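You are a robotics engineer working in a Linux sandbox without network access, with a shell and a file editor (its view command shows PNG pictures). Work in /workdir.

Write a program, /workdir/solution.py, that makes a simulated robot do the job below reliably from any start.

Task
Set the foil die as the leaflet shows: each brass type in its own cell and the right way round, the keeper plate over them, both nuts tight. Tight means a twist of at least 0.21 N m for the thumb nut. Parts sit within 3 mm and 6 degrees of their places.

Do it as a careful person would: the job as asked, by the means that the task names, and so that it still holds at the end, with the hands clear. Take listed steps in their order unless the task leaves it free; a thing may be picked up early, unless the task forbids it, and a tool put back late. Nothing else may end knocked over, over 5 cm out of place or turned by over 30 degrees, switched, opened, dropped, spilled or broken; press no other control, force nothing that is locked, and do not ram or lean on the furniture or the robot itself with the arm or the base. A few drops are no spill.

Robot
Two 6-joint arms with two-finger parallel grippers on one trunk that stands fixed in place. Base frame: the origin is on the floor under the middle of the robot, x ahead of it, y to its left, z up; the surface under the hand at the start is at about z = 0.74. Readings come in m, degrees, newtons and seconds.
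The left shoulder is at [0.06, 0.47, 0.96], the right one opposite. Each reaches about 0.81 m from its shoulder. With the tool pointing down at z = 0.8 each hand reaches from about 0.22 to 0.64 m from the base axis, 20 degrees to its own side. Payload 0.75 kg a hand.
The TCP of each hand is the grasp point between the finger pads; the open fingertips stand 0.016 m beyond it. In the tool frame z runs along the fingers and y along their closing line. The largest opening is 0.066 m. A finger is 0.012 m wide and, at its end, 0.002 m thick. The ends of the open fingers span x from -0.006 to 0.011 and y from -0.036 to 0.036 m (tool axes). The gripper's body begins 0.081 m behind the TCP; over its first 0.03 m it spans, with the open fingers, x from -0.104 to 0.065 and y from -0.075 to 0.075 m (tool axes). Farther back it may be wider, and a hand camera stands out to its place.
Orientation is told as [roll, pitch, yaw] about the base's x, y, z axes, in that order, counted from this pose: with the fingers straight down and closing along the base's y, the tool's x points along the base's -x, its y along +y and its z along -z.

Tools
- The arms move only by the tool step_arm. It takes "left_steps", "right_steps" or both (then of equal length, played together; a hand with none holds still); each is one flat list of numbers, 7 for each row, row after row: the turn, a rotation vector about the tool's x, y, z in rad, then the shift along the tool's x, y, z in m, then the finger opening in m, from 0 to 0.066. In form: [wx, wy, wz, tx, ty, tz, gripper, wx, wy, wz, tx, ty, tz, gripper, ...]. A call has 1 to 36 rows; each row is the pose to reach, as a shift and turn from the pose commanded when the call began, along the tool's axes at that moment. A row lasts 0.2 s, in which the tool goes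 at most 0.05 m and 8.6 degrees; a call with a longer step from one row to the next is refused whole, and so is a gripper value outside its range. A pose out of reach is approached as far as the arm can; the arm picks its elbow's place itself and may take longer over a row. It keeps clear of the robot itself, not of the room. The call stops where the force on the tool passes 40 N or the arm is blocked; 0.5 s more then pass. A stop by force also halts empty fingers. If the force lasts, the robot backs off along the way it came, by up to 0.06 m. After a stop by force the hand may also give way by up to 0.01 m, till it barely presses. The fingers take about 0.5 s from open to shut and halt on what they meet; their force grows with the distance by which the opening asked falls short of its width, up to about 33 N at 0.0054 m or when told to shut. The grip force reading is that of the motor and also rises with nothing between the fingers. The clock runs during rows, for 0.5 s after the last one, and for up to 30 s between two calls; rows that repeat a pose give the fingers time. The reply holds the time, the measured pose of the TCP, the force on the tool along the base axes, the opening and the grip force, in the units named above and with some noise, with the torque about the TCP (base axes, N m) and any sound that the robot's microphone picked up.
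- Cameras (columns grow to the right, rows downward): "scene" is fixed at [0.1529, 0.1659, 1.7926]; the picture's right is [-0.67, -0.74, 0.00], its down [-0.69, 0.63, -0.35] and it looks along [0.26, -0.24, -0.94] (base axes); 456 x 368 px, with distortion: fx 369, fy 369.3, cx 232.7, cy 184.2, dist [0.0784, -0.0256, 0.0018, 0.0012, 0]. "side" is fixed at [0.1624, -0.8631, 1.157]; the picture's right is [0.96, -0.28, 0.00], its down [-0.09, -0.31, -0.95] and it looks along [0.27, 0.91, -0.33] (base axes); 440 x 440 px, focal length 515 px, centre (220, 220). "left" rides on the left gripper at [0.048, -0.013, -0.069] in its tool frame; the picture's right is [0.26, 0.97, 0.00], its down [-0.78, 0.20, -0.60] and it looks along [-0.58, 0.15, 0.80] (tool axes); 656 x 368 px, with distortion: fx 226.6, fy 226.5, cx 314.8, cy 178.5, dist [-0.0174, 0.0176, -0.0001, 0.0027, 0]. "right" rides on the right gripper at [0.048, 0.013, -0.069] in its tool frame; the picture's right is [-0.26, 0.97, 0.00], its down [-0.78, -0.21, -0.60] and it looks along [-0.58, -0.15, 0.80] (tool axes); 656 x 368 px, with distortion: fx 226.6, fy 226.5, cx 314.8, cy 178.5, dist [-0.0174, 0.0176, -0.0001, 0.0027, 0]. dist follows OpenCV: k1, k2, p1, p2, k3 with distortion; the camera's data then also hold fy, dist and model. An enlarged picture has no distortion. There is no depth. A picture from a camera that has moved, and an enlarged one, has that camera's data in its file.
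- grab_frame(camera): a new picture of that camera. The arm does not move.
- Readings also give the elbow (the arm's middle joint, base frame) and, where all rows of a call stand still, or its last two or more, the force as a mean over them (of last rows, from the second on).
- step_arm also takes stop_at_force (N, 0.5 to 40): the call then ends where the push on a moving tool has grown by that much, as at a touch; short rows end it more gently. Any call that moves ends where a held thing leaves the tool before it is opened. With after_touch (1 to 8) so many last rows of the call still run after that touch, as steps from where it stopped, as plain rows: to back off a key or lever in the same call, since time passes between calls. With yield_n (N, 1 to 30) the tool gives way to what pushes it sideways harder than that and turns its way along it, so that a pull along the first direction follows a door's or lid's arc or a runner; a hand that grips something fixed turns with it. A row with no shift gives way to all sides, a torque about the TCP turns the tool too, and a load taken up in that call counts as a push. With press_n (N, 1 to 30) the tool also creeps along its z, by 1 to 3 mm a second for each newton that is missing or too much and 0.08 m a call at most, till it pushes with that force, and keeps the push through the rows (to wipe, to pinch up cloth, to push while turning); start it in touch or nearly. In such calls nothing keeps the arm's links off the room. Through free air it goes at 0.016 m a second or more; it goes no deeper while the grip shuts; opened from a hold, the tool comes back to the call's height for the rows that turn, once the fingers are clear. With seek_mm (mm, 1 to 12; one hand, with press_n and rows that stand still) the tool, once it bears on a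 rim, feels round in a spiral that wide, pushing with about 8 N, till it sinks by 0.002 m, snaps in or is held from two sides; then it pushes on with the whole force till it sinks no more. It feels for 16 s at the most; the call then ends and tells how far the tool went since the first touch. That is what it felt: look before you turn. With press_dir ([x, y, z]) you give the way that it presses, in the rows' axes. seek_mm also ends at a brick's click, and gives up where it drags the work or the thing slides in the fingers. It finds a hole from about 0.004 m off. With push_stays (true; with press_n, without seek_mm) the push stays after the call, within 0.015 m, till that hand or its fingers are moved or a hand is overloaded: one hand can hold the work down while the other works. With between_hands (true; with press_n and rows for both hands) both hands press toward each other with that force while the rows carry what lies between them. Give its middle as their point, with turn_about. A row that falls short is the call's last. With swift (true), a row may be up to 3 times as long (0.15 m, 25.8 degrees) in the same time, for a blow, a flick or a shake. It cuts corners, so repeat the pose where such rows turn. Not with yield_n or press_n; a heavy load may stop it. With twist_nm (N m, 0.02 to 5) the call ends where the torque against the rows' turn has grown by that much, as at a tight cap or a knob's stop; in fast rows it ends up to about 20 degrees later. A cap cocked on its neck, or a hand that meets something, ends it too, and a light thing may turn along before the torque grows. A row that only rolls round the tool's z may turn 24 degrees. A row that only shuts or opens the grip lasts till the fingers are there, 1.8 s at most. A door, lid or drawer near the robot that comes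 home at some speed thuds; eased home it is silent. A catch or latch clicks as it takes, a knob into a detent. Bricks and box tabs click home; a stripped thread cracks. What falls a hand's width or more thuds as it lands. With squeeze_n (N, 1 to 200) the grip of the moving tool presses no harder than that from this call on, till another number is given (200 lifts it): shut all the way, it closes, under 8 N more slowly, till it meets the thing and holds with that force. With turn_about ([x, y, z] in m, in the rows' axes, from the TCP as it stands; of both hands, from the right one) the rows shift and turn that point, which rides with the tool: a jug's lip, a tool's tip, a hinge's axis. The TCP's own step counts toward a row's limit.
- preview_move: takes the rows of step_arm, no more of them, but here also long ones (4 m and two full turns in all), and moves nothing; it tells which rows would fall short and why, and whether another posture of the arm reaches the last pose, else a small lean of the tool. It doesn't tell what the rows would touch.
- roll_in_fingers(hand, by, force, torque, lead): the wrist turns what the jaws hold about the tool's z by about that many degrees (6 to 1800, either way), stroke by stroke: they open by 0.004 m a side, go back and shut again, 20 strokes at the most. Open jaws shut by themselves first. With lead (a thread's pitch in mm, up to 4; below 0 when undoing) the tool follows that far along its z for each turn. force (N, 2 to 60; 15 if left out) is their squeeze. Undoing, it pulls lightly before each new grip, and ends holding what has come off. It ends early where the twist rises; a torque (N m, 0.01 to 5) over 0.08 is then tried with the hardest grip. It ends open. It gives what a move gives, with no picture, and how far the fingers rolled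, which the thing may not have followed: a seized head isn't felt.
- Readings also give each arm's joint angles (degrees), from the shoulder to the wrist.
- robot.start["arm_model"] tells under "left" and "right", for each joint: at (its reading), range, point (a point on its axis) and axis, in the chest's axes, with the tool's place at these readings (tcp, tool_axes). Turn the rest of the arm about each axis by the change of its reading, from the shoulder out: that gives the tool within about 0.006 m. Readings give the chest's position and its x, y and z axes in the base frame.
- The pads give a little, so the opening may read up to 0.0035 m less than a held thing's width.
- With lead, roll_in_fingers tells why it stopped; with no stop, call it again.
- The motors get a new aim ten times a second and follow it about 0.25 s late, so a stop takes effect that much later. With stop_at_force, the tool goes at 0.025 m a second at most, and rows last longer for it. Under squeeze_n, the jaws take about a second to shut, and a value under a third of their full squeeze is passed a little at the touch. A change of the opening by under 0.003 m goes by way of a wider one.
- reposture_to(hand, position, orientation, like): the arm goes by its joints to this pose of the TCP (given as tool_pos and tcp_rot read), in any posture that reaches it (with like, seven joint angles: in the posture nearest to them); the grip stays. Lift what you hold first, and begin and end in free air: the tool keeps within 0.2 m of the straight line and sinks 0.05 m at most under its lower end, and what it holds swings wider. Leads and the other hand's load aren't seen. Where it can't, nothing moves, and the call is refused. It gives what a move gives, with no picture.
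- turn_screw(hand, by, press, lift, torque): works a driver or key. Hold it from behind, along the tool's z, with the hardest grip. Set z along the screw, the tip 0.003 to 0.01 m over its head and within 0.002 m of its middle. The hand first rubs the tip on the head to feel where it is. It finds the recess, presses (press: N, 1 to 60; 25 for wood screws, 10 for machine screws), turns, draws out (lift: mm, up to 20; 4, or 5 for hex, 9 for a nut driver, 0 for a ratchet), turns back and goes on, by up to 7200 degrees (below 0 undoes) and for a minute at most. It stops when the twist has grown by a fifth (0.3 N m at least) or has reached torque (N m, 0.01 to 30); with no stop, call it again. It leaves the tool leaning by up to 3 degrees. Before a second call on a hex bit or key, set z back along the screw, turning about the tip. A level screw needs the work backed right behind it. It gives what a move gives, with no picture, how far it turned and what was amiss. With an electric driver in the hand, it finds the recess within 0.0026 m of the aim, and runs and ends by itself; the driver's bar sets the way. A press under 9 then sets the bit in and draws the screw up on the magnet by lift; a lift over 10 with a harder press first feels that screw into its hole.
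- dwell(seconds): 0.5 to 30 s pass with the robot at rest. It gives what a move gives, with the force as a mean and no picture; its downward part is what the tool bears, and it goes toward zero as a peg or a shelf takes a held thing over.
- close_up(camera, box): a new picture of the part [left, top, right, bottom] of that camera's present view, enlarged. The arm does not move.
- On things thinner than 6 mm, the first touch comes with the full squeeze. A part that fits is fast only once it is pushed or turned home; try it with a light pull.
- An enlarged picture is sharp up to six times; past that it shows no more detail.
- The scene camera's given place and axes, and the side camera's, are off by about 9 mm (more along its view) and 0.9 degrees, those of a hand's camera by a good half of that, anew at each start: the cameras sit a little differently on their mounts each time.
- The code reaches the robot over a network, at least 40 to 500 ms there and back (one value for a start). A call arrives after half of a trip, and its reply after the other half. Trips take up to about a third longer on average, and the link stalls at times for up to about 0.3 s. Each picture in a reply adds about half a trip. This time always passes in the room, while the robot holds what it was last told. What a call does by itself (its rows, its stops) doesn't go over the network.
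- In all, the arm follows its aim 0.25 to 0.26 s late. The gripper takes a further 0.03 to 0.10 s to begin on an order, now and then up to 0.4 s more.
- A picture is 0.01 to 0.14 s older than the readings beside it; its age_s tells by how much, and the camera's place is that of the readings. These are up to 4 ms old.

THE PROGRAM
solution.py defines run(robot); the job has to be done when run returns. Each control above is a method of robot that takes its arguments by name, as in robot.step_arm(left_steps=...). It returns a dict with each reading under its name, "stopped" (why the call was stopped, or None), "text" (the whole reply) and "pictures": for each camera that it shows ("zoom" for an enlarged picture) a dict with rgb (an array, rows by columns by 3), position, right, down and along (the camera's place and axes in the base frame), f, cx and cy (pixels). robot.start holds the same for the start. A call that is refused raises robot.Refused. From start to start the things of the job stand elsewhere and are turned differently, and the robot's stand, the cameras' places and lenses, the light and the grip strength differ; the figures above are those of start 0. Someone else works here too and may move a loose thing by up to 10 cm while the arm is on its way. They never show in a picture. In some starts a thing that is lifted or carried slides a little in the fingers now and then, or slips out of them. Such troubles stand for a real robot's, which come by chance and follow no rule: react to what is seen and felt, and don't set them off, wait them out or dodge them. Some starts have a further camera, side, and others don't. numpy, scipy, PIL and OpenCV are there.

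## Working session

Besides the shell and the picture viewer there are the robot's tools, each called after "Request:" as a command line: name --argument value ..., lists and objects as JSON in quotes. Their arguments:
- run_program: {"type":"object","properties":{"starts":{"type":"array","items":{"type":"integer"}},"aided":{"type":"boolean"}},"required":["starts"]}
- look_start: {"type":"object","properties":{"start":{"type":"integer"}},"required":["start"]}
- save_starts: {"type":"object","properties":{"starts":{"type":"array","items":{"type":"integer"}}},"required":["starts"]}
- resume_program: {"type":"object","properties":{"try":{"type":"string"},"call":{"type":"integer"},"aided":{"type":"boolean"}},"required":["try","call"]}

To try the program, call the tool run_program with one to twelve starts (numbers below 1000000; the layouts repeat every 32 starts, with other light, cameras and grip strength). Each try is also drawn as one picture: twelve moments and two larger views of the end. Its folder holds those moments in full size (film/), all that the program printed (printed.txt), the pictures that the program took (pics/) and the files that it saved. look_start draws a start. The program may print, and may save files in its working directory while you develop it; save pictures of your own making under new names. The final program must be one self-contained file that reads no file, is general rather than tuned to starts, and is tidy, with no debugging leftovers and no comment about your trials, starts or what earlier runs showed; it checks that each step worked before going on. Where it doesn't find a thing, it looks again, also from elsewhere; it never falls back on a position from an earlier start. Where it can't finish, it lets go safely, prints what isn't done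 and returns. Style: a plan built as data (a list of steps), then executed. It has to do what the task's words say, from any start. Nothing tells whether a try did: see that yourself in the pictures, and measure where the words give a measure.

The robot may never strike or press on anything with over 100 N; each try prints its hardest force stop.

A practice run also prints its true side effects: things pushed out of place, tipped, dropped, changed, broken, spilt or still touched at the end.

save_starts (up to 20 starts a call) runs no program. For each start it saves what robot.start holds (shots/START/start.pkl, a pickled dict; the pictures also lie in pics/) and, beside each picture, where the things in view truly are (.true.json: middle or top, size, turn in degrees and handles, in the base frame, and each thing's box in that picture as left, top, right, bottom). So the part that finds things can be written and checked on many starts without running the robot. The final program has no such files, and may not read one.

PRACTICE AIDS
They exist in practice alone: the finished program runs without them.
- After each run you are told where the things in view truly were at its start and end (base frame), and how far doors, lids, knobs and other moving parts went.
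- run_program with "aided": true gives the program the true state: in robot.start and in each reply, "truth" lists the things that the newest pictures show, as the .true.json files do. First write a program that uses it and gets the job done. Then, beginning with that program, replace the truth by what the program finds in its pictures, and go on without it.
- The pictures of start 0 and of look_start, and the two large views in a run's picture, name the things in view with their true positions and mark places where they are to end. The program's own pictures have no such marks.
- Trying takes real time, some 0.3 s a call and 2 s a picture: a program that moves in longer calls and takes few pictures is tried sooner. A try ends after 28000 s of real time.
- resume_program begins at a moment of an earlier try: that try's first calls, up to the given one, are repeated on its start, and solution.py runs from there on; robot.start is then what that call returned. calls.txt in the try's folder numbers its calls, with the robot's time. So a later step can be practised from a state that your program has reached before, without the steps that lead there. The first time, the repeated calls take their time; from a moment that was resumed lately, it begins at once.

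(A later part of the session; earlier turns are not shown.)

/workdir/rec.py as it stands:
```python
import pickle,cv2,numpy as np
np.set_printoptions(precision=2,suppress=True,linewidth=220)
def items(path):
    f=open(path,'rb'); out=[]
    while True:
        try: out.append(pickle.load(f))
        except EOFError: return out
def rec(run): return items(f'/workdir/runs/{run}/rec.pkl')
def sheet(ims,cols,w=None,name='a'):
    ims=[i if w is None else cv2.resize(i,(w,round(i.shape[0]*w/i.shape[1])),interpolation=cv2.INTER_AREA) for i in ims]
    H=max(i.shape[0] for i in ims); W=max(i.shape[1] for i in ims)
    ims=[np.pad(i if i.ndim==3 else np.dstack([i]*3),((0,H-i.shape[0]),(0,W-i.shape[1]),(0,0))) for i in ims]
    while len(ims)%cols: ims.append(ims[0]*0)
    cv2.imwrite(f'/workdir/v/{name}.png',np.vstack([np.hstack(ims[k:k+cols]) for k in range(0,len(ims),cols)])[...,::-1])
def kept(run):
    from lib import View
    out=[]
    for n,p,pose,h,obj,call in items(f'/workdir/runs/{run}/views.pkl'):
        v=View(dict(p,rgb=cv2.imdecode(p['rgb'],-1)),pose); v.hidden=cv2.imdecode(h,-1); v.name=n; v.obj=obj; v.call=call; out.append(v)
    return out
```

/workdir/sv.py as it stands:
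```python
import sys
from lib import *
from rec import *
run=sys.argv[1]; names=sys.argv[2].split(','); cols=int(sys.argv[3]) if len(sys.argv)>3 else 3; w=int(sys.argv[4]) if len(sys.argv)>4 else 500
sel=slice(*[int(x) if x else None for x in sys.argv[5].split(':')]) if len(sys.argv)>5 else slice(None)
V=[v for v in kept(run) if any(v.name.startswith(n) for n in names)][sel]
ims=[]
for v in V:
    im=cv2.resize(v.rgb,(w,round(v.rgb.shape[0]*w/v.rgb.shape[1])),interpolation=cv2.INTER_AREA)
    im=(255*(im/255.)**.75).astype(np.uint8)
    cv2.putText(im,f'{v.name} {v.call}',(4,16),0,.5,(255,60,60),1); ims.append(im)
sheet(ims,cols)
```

```bash
cd /workdir && python3 -c "
from rec import *
N=items('runs/022_start0/notes.pkl')
D=np.pi/180
for n in N:
    c,_,side,before,last,aim,heading,q,hold,free=n[:10]
    if 399<=c<=424: print(c,side[0],'q',last/D,'move',(last-before)/D,'lag',(aim-last)/D,'err',(q-last)/D,hold,free)
" | cut -c1-230; python3 sv.py 022_start0 nut 4 400 2:14
```

```text
401 r q [-29.24 -17.1  130.1    5.59  56.38 -31.57] move [ -85.16  -54.42   49.57   35.97   10.66 -115.04] lag [-0.28 -1.48  0.03  0.16  0.24 -0.22] err [ 0.15 -0.47  0.17 -0.26 -0.    0.28] 2 True
402 l q [25.44 56.78 49.04  6.35 47.77  4.  ] move [ 50.93  72.89 -80.18  -3.22 -13.65  22.23] lag [ 0.29 -0.63 -0.42  0.06 -0.2   0.04] err [ 0.1   0.12 -0.18  0.13  0.46 -0.04] 2 True
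404 l q [25.38 61.84 49.02  6.57 42.87  3.62] move [-0.16  4.94  0.28  0.33 -5.45 -0.41] lag [-0.22 -0.66 -0.38  0.02 -0.32  0.07] err [-0.21 -0.14  0.16  0.28  0.14 -0.06] 4 True
405 l q [25.38 61.84 49.02  6.57 42.87  3.62] move [ 0.21  0.14 -0.16 -0.28 -0.14  0.06] lag [ 0.26 -0.62 -0.42  0.03 -0.35  0.05] err [ 0.05  0.02 -0.21  0.33  0.17 -0.23] 4 True
406 l q [25.38 61.84 49.02  6.57 42.87  3.62] move [-0.05 -0.02  0.21 -0.33 -0.17  0.23] lag [-0.17 -3.31  0.08 -0.05 -0.35  0.05] err [-0.13 -0.08 -0.3  -0.11  0.09 -0.01] 4 True
408 l q [25.23 56.98 48.23  6.37 48.41  3.86] move [-0.01 -4.8  -0.36 -0.25  5.16  0.33] lag [ 0.04 -3.32 -0.37 -0.02 -0.02  0.05] err [-0.01  0.28 -0.22  0.13  0.32  0.04] 2 True
409 l q [ 44.16  36.43  85.54 -11.92  33.38  35.66] move [ 18.93 -20.83  37.53 -18.42 -15.35  31.76] lag [ 0.25 -2.84  0.16 -0.05 -0.37  0.04] err [-0.09  0.08 -0.04  0.25 -0.16 -0.26] 2 True
411 l q [ 44.12  38.5   86.66 -13.01  29.47  37.4 ] move [ 0.    1.99  1.21 -1.23 -3.83  1.89] lag [ 0.05 -0.52  0.17 -0.12 -0.33  0.11] err [-0.02 -0.19 -0.08  0.3   0.22 -0.03] 4 True
412 l q [ 44.12  38.5   86.66 -13.01  29.47  37.4 ] move [ 0.02  0.19  0.08 -0.3  -0.22  0.03] lag [ 0.05 -0.47  0.19 -0.19 -0.39  0.11] err [-0.03 -0.04 -0.02  0.6   0.06 -0.72] 4 True
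413 l q [ 44.11  39.64  86.77 -13.8   28.28  38.28] move [ 0.03  1.18  0.13 -1.4  -1.25  1.6 ] lag [ 0.27 -0.46  0.19 -0.34 -0.4   0.11] err [-0.01 -0.23  0.38 -0.01 -0.26 -0.13] 4 False
415 l q [ 44.1   35.09  86.35 -10.85  32.91  34.76] move [ 0.01 -4.35 -0.84  2.9   4.99 -3.24] lag [ 0.05 -2.84 -0.31 -0.05 -0.1   0.08] err [-0.02  0.02  0.52  0.37 -0.21 -0.46] 2 True
417 l q [-25.55 -15.93 129.15   9.4   61.68 -18.23] move [-69.61 -51.    42.33  19.75  28.9  -52.42] lag [-0.17 -1.5   0.19 -0.14 -0.05  0.2 ] err [ 0.02 -0.13  0.09 -0.2  -0.32  0.24] 2 True
418 r q [24.74 60.72 36.31 -0.54 80.88 -4.76] move [ 53.84  78.28 -93.96  -5.87  24.5   26.53] lag [ 0.07 -0.73 -0.73  0.17  0.24 -0.32] err [ 0.01 -1.14  0.74  0.07 -0.16 -0.31] 2 True
420 r q [24.62 64.74 37.93 -0.49 75.21 -4.89] move [-0.15  5.08  1.16 -0.03 -5.63  0.23] lag [-0.31 -0.48 -0.01  0.19 -0.3  -0.25] err [-0.15 -0.85 -0.41  0.15  0.43 -0.25] 4 True
421 r q [24.62 64.74 37.93 -0.49 75.21 -4.89] move [ 0.15  0.85  0.41 -0.15 -0.43  0.25] lag [ 0.07 -0.27  0.09  0.16 -0.41 -0.18] err [-0.05  0.18  0.37  0.03 -0.08 -0.21] 4 True
422 r q [24.62 64.74 37.93 -0.49 75.21 -4.89] move [ 0.05 -0.18 -0.37 -0.03  0.08  0.21] lag [ 0.08 -3.18 -0.91  0.16  0.28 -0.13] err [ 0.02 -0.08  1.17 -0.05 -0.93 -0.12] 4 True
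424 r q [24.63 60.6  37.55 -0.55 79.9  -5.02] move [ 0.01 -3.97 -1.8   0.    5.77  0.01] lag [-0.1  -3.15 -1.16  0.19  0.28 -0.19] err [ 0.01  0.26 -0.35  0.13 -0.1  -0.06] 2 True
```

View /workdir/v/a.png

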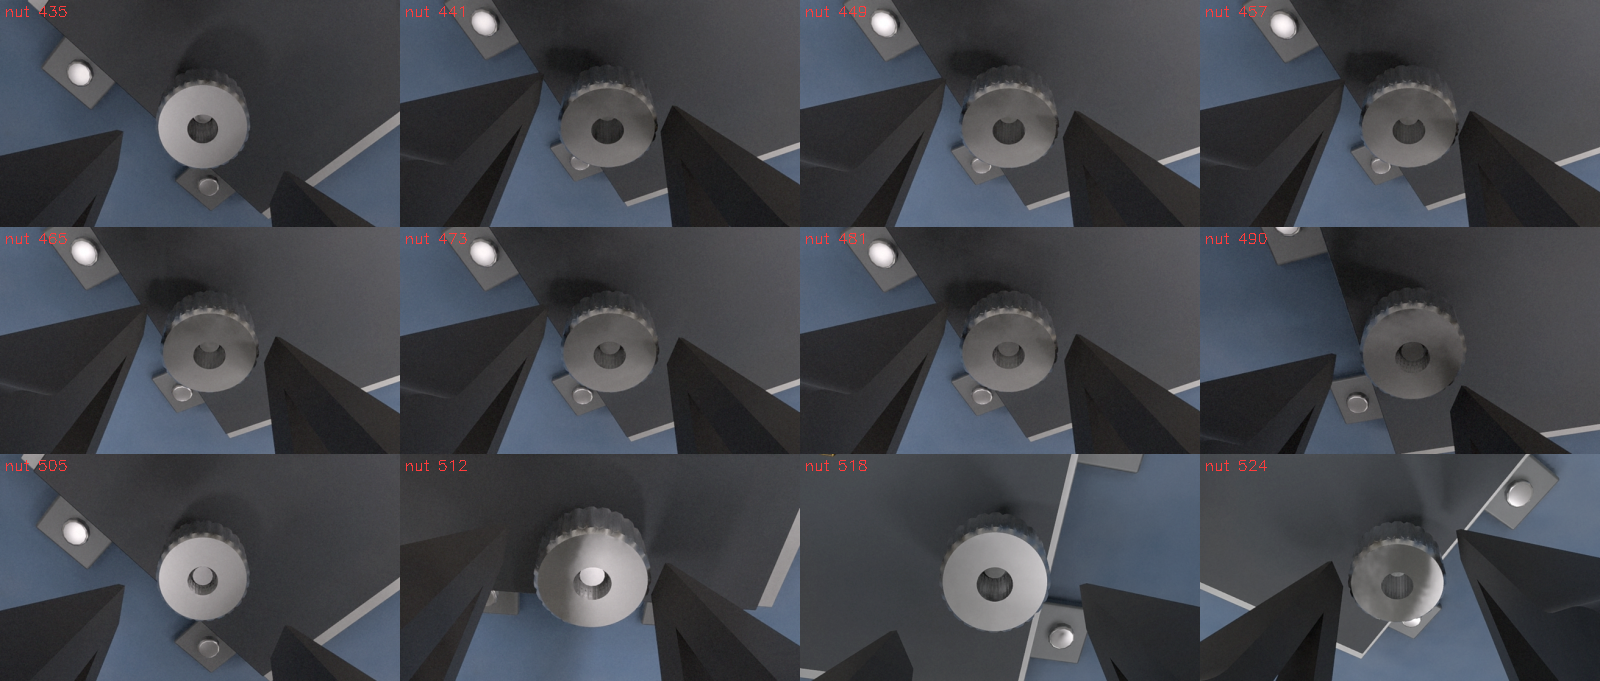

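```bash
cd /workdir && wc -l src/*.py && cat src/10_geometry.py src/20_arm.py
```

```text
   90 src/10_geometry.py
  255 src/20_arm.py
  192 src/30_view.py
   34 src/40_die.py
  111 src/45_type.py
   43 src/47_keeper_nut.py
   44 src/50_calibration.py
  194 src/60_bench.py
  229 src/70_types.py
  119 src/80_keeper.py
  132 src/85_nuts.py
   52 src/90_plan.py
 1495 total
import collections
import functools
import itertools

import cv2
import numpy as np
from numpy.linalg import inv, norm
from scipy.spatial.transform import Rotation

MM = 1e-3
DEG = np.pi / 180
UP = np.array([0.0, 0.0, 1.0])
TABLE = 0.74


class Trouble(Exception):
    """A step did not work."""


# ---------------------------------------------------------------- geometry

def frame(rot=None, pos=(0, 0, 0)):
    m = np.eye(4)
    if rot is not None:
        m[:3, :3] = rot
    m[:3, 3] = pos
    return m


def shift(x=0.0, y=0.0, z=0.0):
    return frame(pos=(x, y, z))


def turn(axis, angle):
    """The frame turned about axis 0, 1 or 2."""
    m = np.eye(4)
    i, j = (axis + 1) % 3, (axis + 2) % 3
    m[i, i] = m[j, j] = np.cos(angle)
    m[j, i] = np.sin(angle)
    m[i, j] = -m[j, i]
    return m


def flat(x, y, z, yaw=0.0):
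    return shift(x, y, z) @ turn(2, yaw)


def yaw_of(m):
    return np.arctan2(m[1, 0], m[0, 0])


def tilt_of(m):
    return np.arccos(np.clip(m[2, 2], -1, 1))


def wrap(angle):
    return (angle + np.pi) % (2 * np.pi) - np.pi


def from_twist(v):
    return frame(cv2.Rodrigues(np.array(v[3:], float))[0], v[:3])


def to_twist(m):
    return np.r_[m[:3, 3], Rotation.from_matrix(m[:3, :3]).as_rotvec()]


def carry(m, points):
    return np.asarray(points) @ m[:3, :3].T + m[:3, 3]


def blend(a, b, part):
    return a @ from_twist(to_twist(inv(a) @ b) * part)


def box_corners(low, high):
    return np.array([[x, y, z] for x in (low[0], high[0]) for y in (low[1], high[1])
                     for z in (low[2], high[2])], float)


def least_squares(residual, x, rounds, soft=None):
    """Gauss-Newton; residuals well beyond `soft` count less and less."""
    for k in range(rounds):
        r = residual(x)
        jac = np.column_stack([(residual(x + 1e-6 * e) - r) * 1e6 for e in np.eye(len(x))])
        w = 1 / (1 + (r / soft) ** 2) if soft and k > 1 else np.ones(len(r))
        x = x - np.linalg.solve(jac.T @ (jac * w[:, None]), jac.T @ (w * r))
    return x


# ---------------------------------------------------------------- the arms

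FINGERS_DOWN = turn(1, np.pi)
UPPER_ARM, ELBOW_SET, FOREARM, HAND = np.hypot(0.3, 0.06), np.arctan2(0.06, 0.3), 0.3, 0.1997
JOINT_LOW = np.array([-175, -104, 14, -175, 4, -175]) * DEG
JOINT_HIGH = np.array([175, 70, 160, 175, 126, 175]) * DEG
JOINT_SPARE = np.array([3, 1.5, 11, 60, 6, 3]) * DEG
STIFFNESS = np.array([43, 200, 300, 30, 40, 10])
OPEN = 0.066
TIP = shift(0.004, 0, 0.016)
SIGN = {"left": 1, "right": -1}


def forward(side, q):
    """The TCP's pose for six joint angles."""
    s = SIGN[side]
    return (shift(0.06, 0.47 * s, 0.96) @ turn(2, -s * q[0]) @ turn(1, q[1]) @ shift(0.06, 0, 0.3)
            @ turn(1, q[2]) @ shift(z=FOREARM) @ turn(2, -s * q[3]) @ turn(1, q[4])
            @ turn(2, -s * q[5]) @ shift(z=HAND))


def backward(side, pose):
    """The joint angles, elbow up, for a pose of the TCP; None beyond reach."""
    s = SIGN[side]
    w = pose[:3, 3] - pose[:3, 2] * HAND - (0.06, 0.47 * s, 0.96)
    c = (w @ w - UPPER_ARM ** 2 - FOREARM ** 2) / (2 * UPPER_ARM * FOREARM)
    if abs(c) > 1:
        return None
    bend = np.arccos(c)
    lean = np.arctan2(np.hypot(w[0], w[1]), w[2]) - np.arctan2(FOREARM * np.sin(bend), UPPER_ARM + FOREARM * c)
    swing = np.arctan2(w[1], w[0])
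    r = turn(1, -lean - bend) @ turn(2, -swing) @ pose
    return np.array([-s * swing, lean - ELBOW_SET, bend + ELBOW_SET, -s * np.arctan2(r[1, 2], r[0, 2]),
                     np.arccos(np.clip(r[2, 2], -1, 1)), -s * np.arctan2(r[2, 1], -r[2, 0])])


def camera_pose(picture):
    u, _, v = np.linalg.svd(np.column_stack([picture[k] for k in ("right", "down", "along")]))
    return frame(u @ v, picture["position"])


def finger_points(opening):
    """Cross-sections of both fingers in the tool frame, from the tip up."""
    sections = [(0.016, -0.001, 0.009, 0, 0.0016), (0.008, -0.0036, 0.0107, 0.0007, 0.005),
                (0, -0.0062, 0.0124, 0.0014, 0.0083), (-0.016, -0.0115, 0.0155, 0.0028, 0.015),
                (-0.033, -0.019, 0.019, 0.003, 0.022), (-0.05, -0.03, 0.027, 0.003, 0.026),
                (-0.065, -0.025, 0.025, 0.003, 0.026)]
    one = np.array([[[x, opening / 2 + y, z] for x in (x0, (x0 + x1) / 2, x1) for y in (y0, y1)]
                    for z, x0, x1, y0, y1 in sections])
    return np.array([one, one * (1, -1, 1)])


HAND_BODY = np.array([[x, y, -0.066] for x in (-0.03, 0.03) for y in np.linspace(-0.077, 0.077, 9)]
                     + [[x, y, z] for x, z in ((0.048, -0.064), (0.065, -0.078)) for y in (-0.026, 0, 0.026)]
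                     + [[x, y, z] for x, z in ((-0.07, -0.1), (-0.105, -0.085), (-0.122, -0.115), (-0.08, -0.14))
                        for y in (-0.03, 0, 0.03)])


@functools.lru_cache(None)
def hand_points(opening):
    """Points all over the hand, in the tool frame."""
    fingers = finger_points(opening)
    between = [fingers[:, :-1] * part + fingers[:, 1:] * (1 - part) for part in (1, 0.5)]
    return np.vstack([points.reshape(-1, 3) for points in between] + [HAND_BODY])


def leaning(heading, lean, roll=0.0):
    """The tool with its fingers slanting toward `heading`; without roll its camera is on the lower side."""
    return turn(2, heading) @ turn(1, -lean) @ FINGERS_DOWN @ turn(2, roll)


class Arm:
    """One arm: its calibrated model, and moves that allow for the joints' friction.

    Joint angles are always those that the motors read; poses are true ones.
    """

    def __init__(self, robot, side):
        self.robot, self.side = robot, side
        self.reply = robot.start
        self.opening = OPEN
        self.shoulder = np.array([0.06, 0.47 * SIGN[side], 0.96])
        seen = camera_pose(robot.start["pictures"][side])
        self.told_mount = frame((inv(self.read_pose()) @ seen)[:3, :3], (0.0478, -0.0127 * SIGN[side], -0.0691))
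        self.told_offset = frame(pos=self.read_pose()[:3, 3] - (seen @ inv(self.told_mount))[:3, 3])
        self.errors = np.zeros(18)
        self.base, self.mount, self.tool_in_camera = np.eye(4), self.told_mount, inv(self.told_mount)
        self.q = self.aim = backward(side, self.read_pose())
        self.lag = np.array([[0.15, -0.3, 0.2, 0.15, 0.15, 0.2], [-0.15, -2.7, -0.6, -0.15, -0.3, -0.2]]) * DEG
        self.lag_samples = np.zeros((2, 6))
        self.weight = 0.0

    def read_pose(self):
        rot = Rotation.from_euler("xyz", self.reply[self.side + "_tcp_rot"], degrees=True).as_matrix()
        return frame(rot, self.reply[self.side + "_tool_pos"]) @ FINGERS_DOWN

    def reading(self, name):
        return self.reply[f"{self.side}_{name}"]

    def set_errors(self, errors):
        """Six numbers each for the shoulder's place, the joints' zeros and the camera's mount."""
        shoulder = frame(pos=self.shoulder)
        self.errors = errors
        self.base = shoulder @ from_twist(errors[:6]) @ inv(shoulder)
        self.mount = self.told_mount @ from_twist(errors[12:])

    def camera(self, q):
        return self.base @ forward(self.side, q + self.errors[6:12]) @ self.mount

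    def tool(self, q=None):
        return self.camera(self.q if q is None else q) @ self.tool_in_camera

    def joints(self, pose, spare=1.0):
        """The joint angles for a pose of the tool; None if they are not well within their ranges."""
        q = backward(self.side, inv(self.base) @ pose @ inv(self.mount @ self.tool_in_camera))
        if q is None:
            return None
        q = q - self.errors[6:12]
        q[5] = wrap(q[5])
        inside = (q > JOINT_LOW + spare * JOINT_SPARE) & (q < JOINT_HIGH - spare * JOINT_SPARE)
        return q if inside.all() else None

    def note(self, reply):
        self.reply = reply
        q = backward(self.side, self.read_pose())
        self.q = np.delete(self.reading("joint angles"), 2) * DEG if q is None else q

    def reposture(self, q):
        """Goes to these joint angles by an absolute order, so that the commanded pose is known."""
        pose = forward(self.side, q)
        angles = Rotation.from_matrix((pose @ FINGERS_DOWN)[:3, :3]).as_euler("xyz", degrees=True)
        self.note(self.robot.reposture_to(hand=self.side, position=pose[:3, 3].tolist(), orientation=angles.tolist(),
                                          like=np.insert(q / DEG, 2, 0).tolist()))
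        self.aim = q

    def send(self, aims, **options):
        """Plays rows of commanded joint angles; rows are added where a step would be too long."""
        poses = [(self.aim, forward(self.side, self.aim))]
        for aim in np.clip(aims, JOINT_LOW + 0.1 * DEG, JOINT_HIGH - 0.1 * DEG):
            last, pose = poses[-1]
            step = to_twist(inv(pose) @ forward(self.side, aim))
            count = int(max(norm(step[:3]) / 0.042, norm(step[3:]) / (7.5 * DEG))) + 1
            for k in range(1, count + 1):
                between = last + (aim - last) * k / count
                poses.append((between, forward(self.side, between)))
        for first in range(1, len(poses), 36):
            start, rows = inv(poses[first - 1][1]), []
            for self.aim, pose in poses[first:first + 36]:
                step = to_twist(start @ pose)
                rows += [*step[3:].tolist(), *step[:3].tolist(), float(self.opening)]
            self.note(self.robot.step_arm(**{self.side + "_steps": rows}, **options))
            if self.reply["stopped"]:
                return

    def load_factor(self, q):
        """The shoulder's friction grows as the arm reaches out."""
        reach = UPPER_ARM * np.sin(q[1] + ELBOW_SET) + FOREARM * np.sin(q[1] + q[2])
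        return np.array([1, np.clip(reach / 0.56, 0.45, 1.1), 1, 1, 1, 1])

    def sag(self, q):
        """How far the joints give under the weight in the hand."""
        if not self.weight:
            return 0
        heights = np.array([(forward(self.side, q + 1e-4 * e) @ TIP)[2, 3] for e in np.eye(7, 6)])
        return self.weight * (heights[:6] - heights[6]) * 1e4 / STIFFNESS

    def rest_aim(self, q):
        """The command under which friction holds the joints at q."""
        return q + self.lag.mean(0) * self.load_factor(q) + self.sag(q)

    def follow(self, path, hold=4, free=True):
        """Runs along joint angles, leading each joint by its friction lag, which moves in free air teach."""
        aims, last = [], self.q
        heading = np.zeros(6)
        for q in path:
            heading = np.where(abs(q - last) > 0.02 * DEG, np.sign(q - last), heading)
            lag = np.where(heading > 0, self.lag[0], np.where(heading < 0, self.lag[1], self.lag.mean(0)))
            aims.append(q + lag * self.load_factor(q) + self.sag(q))
            last = q
        far = abs(last - self.q) > 0.15 * DEG
        before = self.q
        self.send(aims + [aims[-1]] * hold + [self.rest_aim(last)] * free)
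        note('follow', self.side, before, last, aims[-1], heading, self.q, hold, free, self.opening, self.reading("opening"), len(path))
        if self.reply["stopped"]:
            self.reposture(self.rest_aim(self.q))
            raise Trouble(f"the {self.side} arm was stopped")
        if free and hold:
            for row, went in enumerate((far & (heading > 0), far & (heading < 0))):
                self.lag_samples[row] += went
                gain = np.maximum(0.25, 1.5 / (self.lag_samples[row] + 0.5))
                self.lag[row] += went * gain * np.clip(last - self.q, -DEG, DEG) / self.load_factor(last)

    def arc(self, q, rise=0.0):
        """A path to joint angles that eases in and out, with the shoulder raised by `rise` half way."""
        travel = norm(forward(self.side, q)[:3, 3] - forward(self.side, self.q)[:3, 3]) + 0.6 * rise
        count = int(max(travel / 0.026, abs(q - self.q).sum() / (10 * DEG), abs(q - self.q).max() / (5.5 * DEG))) + 2
        part = np.linspace(0, 1, count + 1)[1:]
        path = self.q + np.outer(part - 0.1 * np.sin(2 * np.pi * part), q - self.q)
        return path + np.outer(np.sin(np.pi * part), (0, -rise, 0.4 * rise, 0, 0, 0))

    def line(self, poses, step=0.004, start=None):
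        """Joint angles along straight lines through these poses."""
        path, last = [], self.tool() if start is None else start
        for pose in poses:
            move = to_twist(inv(last) @ pose)
            count = int(max(norm(move[:3]) / step, norm(move[3:]) / (step * 8))) + 1
            path += [self.joints(blend(last, pose, k / count), spare=0) for k in range(1, count + 1)]
            last = pose
        if any(q is None for q in path):
            raise Trouble(f"beyond the {self.side} arm's reach")
        return path

    def glide(self, *poses, step=0.004, hold=4, free=True):
        self.follow(self.line(poses, step), hold, free)

    def settle(self, pose, within, tries=3):
        """Corrects until the fingertips are this near to their place."""
        for _ in range(tries):
            if norm((self.tool() @ TIP - pose @ TIP)[:3, 3]) < within:
                return
            self.glide(pose, step=0.01)

    def set_opening(self, opening, **options):
        """Works the fingers while the arm rests."""
        self.opening = opening
        self.send([self.rest_aim(self.q)] * 3, **options)

    def heading(self, point):
        return np.arctan2(point[1] - self.shoulder[1], point[0] - self.shoulder[0])

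    def viewpoints(self, target, distances):
        """Joint angles that put the target between the open fingers in the picture, each with the view's slant."""
        for lean, aside, roll, down in itertools.product((-10, 5, 20, 35), (-20, 0, 20), range(-150, 151, 30), (-0.4, 0)):
            tool = turn(2, self.heading(target)) @ turn(0, aside * DEG) @ leaning(0, lean * DEG, roll * DEG)
            camera = tool @ inv(self.tool_in_camera)
            ray = camera[:3, :3] @ (0, down, 1) / np.hypot(down, 1)
            for distance in distances:
                q = self.joints(frame(tool[:3, :3], target - distance * ray - camera[:3, 3]), spare=1.3)
                if q is not None:
                    yield q, np.arccos(-ray[2])

    def look(self, points=None, margin=0.0):
        """A picture from the hand's camera, enlarged round these points."""
        start = self.robot.start["pictures"][self.side]
        box = View(start, self.camera(self.q)).box_round(points, margin)
        picture = self.robot.close_up(camera=self.side, box=box)["pictures"]["zoom"]
        q = backward(self.side, self.told_offset @ camera_pose(picture) @ inv(self.told_mount))
        self.q = self.q if q is None else q
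        view = View(picture, self.camera(self.q))
        for finger in finger_points(self.reading("opening")):
            for k in range(len(finger) - 1):
                view.hide(carry(self.tool(), finger[k:k + 2].reshape(-1, 3)))
        return view
```

```bash
cd /workdir && cat src/30_view.py src/40_die.py
```

```text
# ---------------------------------------------------------------- pictures

CHANNELS = {"grey": (0.34, 0.33, 0.33), "red": (1, 0, 0), "blue": (0, 0, 1), "warm": (0.7, 0.5, -1.2),
            "cool": (-1, 0, 1.3)}


class View:
    """A picture without distortion, and its camera's pose."""

    def __init__(self, picture, pose):
        self.rgb, self.pose = picture["rgb"], pose
        self.f, self.centre = picture["f"], np.array([picture["cx"], picture["cy"]])
        self.size = np.array(self.rgb.shape[1::-1])
        self.hidden = np.zeros(self.rgb.shape[:2], np.uint8)
        self.channels = {}

    def pixels(self, points):
        p = carry(inv(self.pose), points)
        return self.f * p[..., :2] / np.maximum(p[..., 2:], 0.002) + self.centre

    def on_level(self, pixels, z):
        """Where these pixels' rays meet the height z."""
        flat_rays = (np.asarray(pixels, float) - self.centre) / self.f
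        rays = np.concatenate([flat_rays, np.ones_like(flat_rays[..., :1])], -1) @ self.pose[:3, :3].T
        return self.pose[:3, 3] + rays * (z - self.pose[2, 3]) / np.minimum(rays[..., 2:], -1e-3)

    def box_round(self, points, margin):
        if points is None:
            return [0, 0, *self.size.tolist()]
        points = np.reshape(points, (-1, 1, 3)) + box_corners([-margin] * 3, [margin] * 3)
        u = np.clip(self.pixels(points.reshape(-1, 3)), 0, self.size)
        half = self.size / 2 * np.clip((np.ptp(u, axis=0) / self.size).max(), 1 / 6, 1)
        middle = np.clip((u.min(0) + u.max(0)) / 2, half, self.size - half)
        return np.clip([middle - half, middle + half], 0, self.size).ravel().tolist()

    def hull(self, points, into):
        u = np.clip(self.pixels(points), -5000, 5000)
        return cv2.fillConvexPoly(into, cv2.convexHull(np.round(u).astype(np.int32)), 1)

    def hide(self, points):
        """Marks what lies behind a convex body as unseen."""
        self.hull(points, self.hidden)

    def sees(self, pixels, hidden=None, rim=3):
        u = np.round(pixels).astype(int)
        inside = ((u >= rim) & (u < self.size - rim)).all(-1)
        u = np.clip(u, 0, self.size - 1)
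        return inside & ((self.hidden if hidden is None else hidden)[u[..., 1], u[..., 0]] == 0)

    def channel(self, name, blur=0.8):
        if (name, blur) not in self.channels:
            self.channels[name, blur] = cv2.GaussianBlur(self.rgb @ np.float32(CHANNELS[name]), (0, 0), blur)
        return self.channels[name, blur]

    def distance(self, pose):
        return max(norm(pose[:3, 3] - self.pose[:3, 3]), 0.02)

    def reaches(self, pose, first):
        """Search widths in pixels for a fit that begins `first` metres off."""
        return np.geomspace(max(2.5, first * self.f / self.distance(pose)), 2, 4).round()

    def plan(self, channel, pose, half, cell, border=0):
        """The picture redrawn on the plane of `pose`; columns go along its x, rows along its y."""
        k = np.array([[self.f, 0, self.centre[0]], [0, self.f, self.centre[1]], [0, 0, 1]])
        count = 2 * np.round(np.array(half) / cell).astype(int) + 1
        grid = np.array([[cell, 0, -cell * (count[0] // 2)], [0, cell, -cell * (count[1] // 2)], [0, 0, 1]])
        shrink = self.f * cell / self.distance(pose)
        image = self.channel(channel, max(0.8, round(0.4 * shrink)))
        return cv2.warpPerspective(image, k @ (inv(self.pose) @ pose)[:3][:, [0, 1, 3]] @ grid, tuple(count.tolist()),
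                                   flags=cv2.WARP_INVERSE_MAP | cv2.INTER_LINEAR, borderValue=border)


def edge(a, b, bright, step, trim=0.0):
    """Points along a line, each with the line's direction and the side on which the picture is brighter."""
    a, b = np.array(a, float), np.array(b, float)
    length = norm(b - a)
    count = max(1, int((length - 2 * trim) / step))
    along = trim + (np.arange(count) + 0.5) / count * (length - 2 * trim)
    return np.column_stack([a + np.outer(along, b - a) / length, np.tile(np.r_[(b - a) / length, bright], (count, 1))])


def outline(corners, z, sign, step, trim=0.0):
    """The edges of a level, anticlockwise polygon; sign 1 where it is brighter outside."""
    corners = np.array(corners, float)
    return np.vstack([edge([*a, z], [*b, z], sign * np.array([b[1] - a[1], a[0] - b[0], 0]) / norm(b - a), step, trim)
                      for a, b in zip(corners, np.roll(corners, -1, 0))])


def rectangle(x, y, half_x, half_y):
    return np.array([[x - half_x, y - half_y], [x + half_x, y - half_y], [x + half_x, y + half_y],
                     [x - half_x, y + half_y]])


def ring(x, y, z, radius, sign, count=24):
    c, s = np.cos(np.arange(count) * 2 * np.pi / count), np.sin(np.arange(count) * 2 * np.pi / count)
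    return np.column_stack([x + radius * c, y + radius * s, z + 0 * c, -s, c, 0 * c, sign * c, sign * s, 0 * c])


def find_edges(view, pose, edges, channel, reach, hidden=None):
    """Looks across each model edge for a step in the picture.

    Gives the model points for which one was found, its pixels and normals, and how many points were in sight.
    """
    u = view.pixels(carry(pose, edges[:, :3]))
    sight = view.sees(u, hidden)
    edges, u = edges[sight], u[sight]
    if not len(edges):
        return edges[:, :3], u, u, 0
    along, bright = (view.pixels(carry(pose, edges[:, :3] + edges[:, k:k + 3] * 1e-4)) - u for k in (3, 6))
    along /= norm(along, axis=1)[:, None] + 1e-12
    normal = along[:, ::-1] * (-1, 1)
    normal *= np.sign((normal * bright).sum(1))[:, None]
    offsets = np.arange(-reach - 1.5, reach + 1.51, 0.5)
    profile = 0
    for aside in (-1.5, 0, 1.5):
        at = np.float32(u[:, None] + normal[:, None] * offsets[:, None] + along[:, None] * aside)
        profile += cv2.remap(view.channel(channel), at, None, cv2.INTER_LINEAR, borderMode=cv2.BORDER_REPLICATE) / 3
    slope, offsets = profile[:, 4:] - profile[:, :-4], offsets[2:-2]
    k = np.clip(np.argmax(slope * np.exp(-0.5 * (offsets / reach) ** 2), 1), 1, len(offsets) - 2)
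    a, b, c = (slope[np.arange(len(k)), k + d] for d in (-1, 0, 1))
    offset = offsets[k] + 0.25 * np.clip((a - c) / np.minimum(a - 2 * b + c, -1e-6), -2, 2)
    good = (b > 5) & (b >= a) & (b >= c)
    return edges[good, :3], (u + normal * offset[:, None])[good], normal[good], len(edges)


class Fit:
    """A body's pose fitted to edges in pictures.

    `model(view, pose)` lists (edges, channel, hidden); `spread` is the doubt of the first guess in the body's
    axes, in m and rad; `reaches` are the search widths in pixels, round after round.
    """

    def __init__(self, views, guess, model, spread, reaches=(8, 5, 3, 2)):
        prior = np.diag(1 / np.square(spread))
        self.pose, self.count, self.share, self.weight = guess, 0, 0.0, prior
        for reach in reaches:
            found = [(view, *find_edges(view, self.pose, edges, channel, reach, hidden))
                     for view in views for edges, channel, hidden in model(view, self.pose)]
            if sum(len(f[1]) for f in found) < 8:
                self.count, self.share = 0, 0.0
                return
            for _ in range(4):
                r, jac = (np.concatenate(part) for part in zip(*(self.linearise(*f[:4]) for f in found)))
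                w = 1 / (1 + (r / (0.3 * reach)) ** 2) / max(0.4 * reach, 1.2) ** 2
                self.weight = jac.T @ (jac * w[:, None]) + prior
                pull = jac.T @ (w * r) + prior @ to_twist(inv(guess) @ self.pose)
                self.pose = self.pose @ from_twist(-np.linalg.solve(self.weight, pull))
            self.count = int((abs(r) < 1).sum())
            self.share = self.count / sum(f[4] for f in found)

    def linearise(self, view, points, pixels, normals):
        m = inv(view.pose) @ self.pose
        p = carry(m, points)
        ray = p[:, :2] / p[:, 2:]
        slope = np.column_stack([normals, -(normals * ray).sum(1)]) * view.f / p[:, 2:] @ m[:3, :3]
        return ((view.f * ray + view.centre - pixels) * normals).sum(1), np.hstack([slope, np.cross(points, slope)])


def spread(across, up, tilt, yaw):
    """A pose's doubt from mm and degrees."""
    return np.array([across * MM, across * MM, up * MM, tilt * DEG, tilt * DEG, yaw * DEG])


def best_match(plan, template, cell):
    """A template's best score on a plan, and its offset there from the middle."""
    scores = cv2.matchTemplate(plan, template, cv2.TM_CCOEFF_NORMED)
    _, best, _, at = cv2.minMaxLoc(scores)
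    return best, (np.array(at) - np.array(scores.shape[::-1]) // 2) * cell


def match_turned(view, channel, pose, half, cell, template, yaws, scales=(1,), border=0):
    """Slides a template over a plane at several turns and scales; gives (score, pose) for each, best first."""
    results = []
    for yaw in yaws:
        for scale in scales:
            plane = pose @ turn(2, yaw)
            plane[:3, 3] += (pose[:3, 3] - view.pose[:3, 3]) * (1 / scale - 1)
            score, offset = best_match(view.plan(channel, plane, half, cell, border), template, cell)
            results.append((score, plane @ shift(*offset)))
    return sorted(results, key=lambda result: -result[0])


def drawing(half, cell, ground, shapes):
    """A template: polygons, each with its brightness, on a plain ground."""
    count = 2 * np.round(np.array(half) / cell).astype(int) + 1
    image = np.full(count[::-1] * 4, ground, np.float32)
    for corners, value in shapes:
        at = (np.array(corners) / cell + count / 2) * 4 - 0.5
        cv2.fillPoly(image, [np.round(at * 16).astype(np.int32)], value, shift=4)
    return cv2.resize(image, tuple(count.tolist()), interpolation=cv2.INTER_AREA)


# ---------------------------------------------------------------- the die
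# Its frame: the middle of its top face, x away from the robot, y to the left.

DIE_HALF, DIE_HEIGHT = (0.06, 0.14), 0.0174
CELL_HALF, CELL_PITCH, CELL_DEPTH = (0.0156, 0.00864), 0.02012, 0.0074
CELLS = ([(0.031, (3.5 - k) * CELL_PITCH) for k in range(8)] + [(-0.031, (2 - k) * CELL_PITCH) for k in range(5)])
STUDS, STUD_HEIGHT = [(0, 0.121), (0, -0.121)], 0.02
DIE_BOXES = ([((-DIE_HALF[0], -DIE_HALF[1], -DIE_HEIGHT), (*DIE_HALF, 0)), ((-0.05, -0.165, -0.02), (0.05, 0.165, -0.01))]
             + [((x - 0.004, y - 0.004, 0), (x + 0.004, y + 0.004, STUD_HEIGHT)) for x, y in STUDS])
DIE_CORNERS = box_corners((-DIE_HALF[0], -DIE_HALF[1], 0), (*DIE_HALF, 0))
DIE_RIM = outline(rectangle(0, 0, *DIE_HALF), 0, -1, 0.005)
CELL_RIMS = [outline(rectangle(*cell, *CELL_HALF), 0, 1, 0.003, 0.001) for cell in CELLS]


def die_template(cell):
    return drawing(np.add(DIE_HALF, 0.015), cell, 0,
                   [(rectangle(0, 0, *DIE_HALF), 1)] + [(rectangle(*c, *CELL_HALF), 0.3) for c in CELLS])


def die_model(filled=()):
    edges = np.vstack([DIE_RIM] + [rim for k, rim in enumerate(CELL_RIMS) if k not in filled])
    return lambda view, pose: [(edges, "grey", None)]


def search_die(view, guess, room, yaws, scales):
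    """The empty die's best fit, from a rough guess."""
    cell = 0.002
    starts = match_turned(view, "red", guess, np.add(DIE_HALF, room), cell, die_template(cell),
                          yaws, scales, border=50)
    fits = [Fit([view], pose @ shift(y=aside), die_model(), spread(30, 30, 10, 10), (10, 7, 5, 3, 2))
            for _, pose in starts[:3] for aside in (0, -CELL_PITCH, CELL_PITCH)]
    return max(fits, key=lambda fit: fit.count)
```

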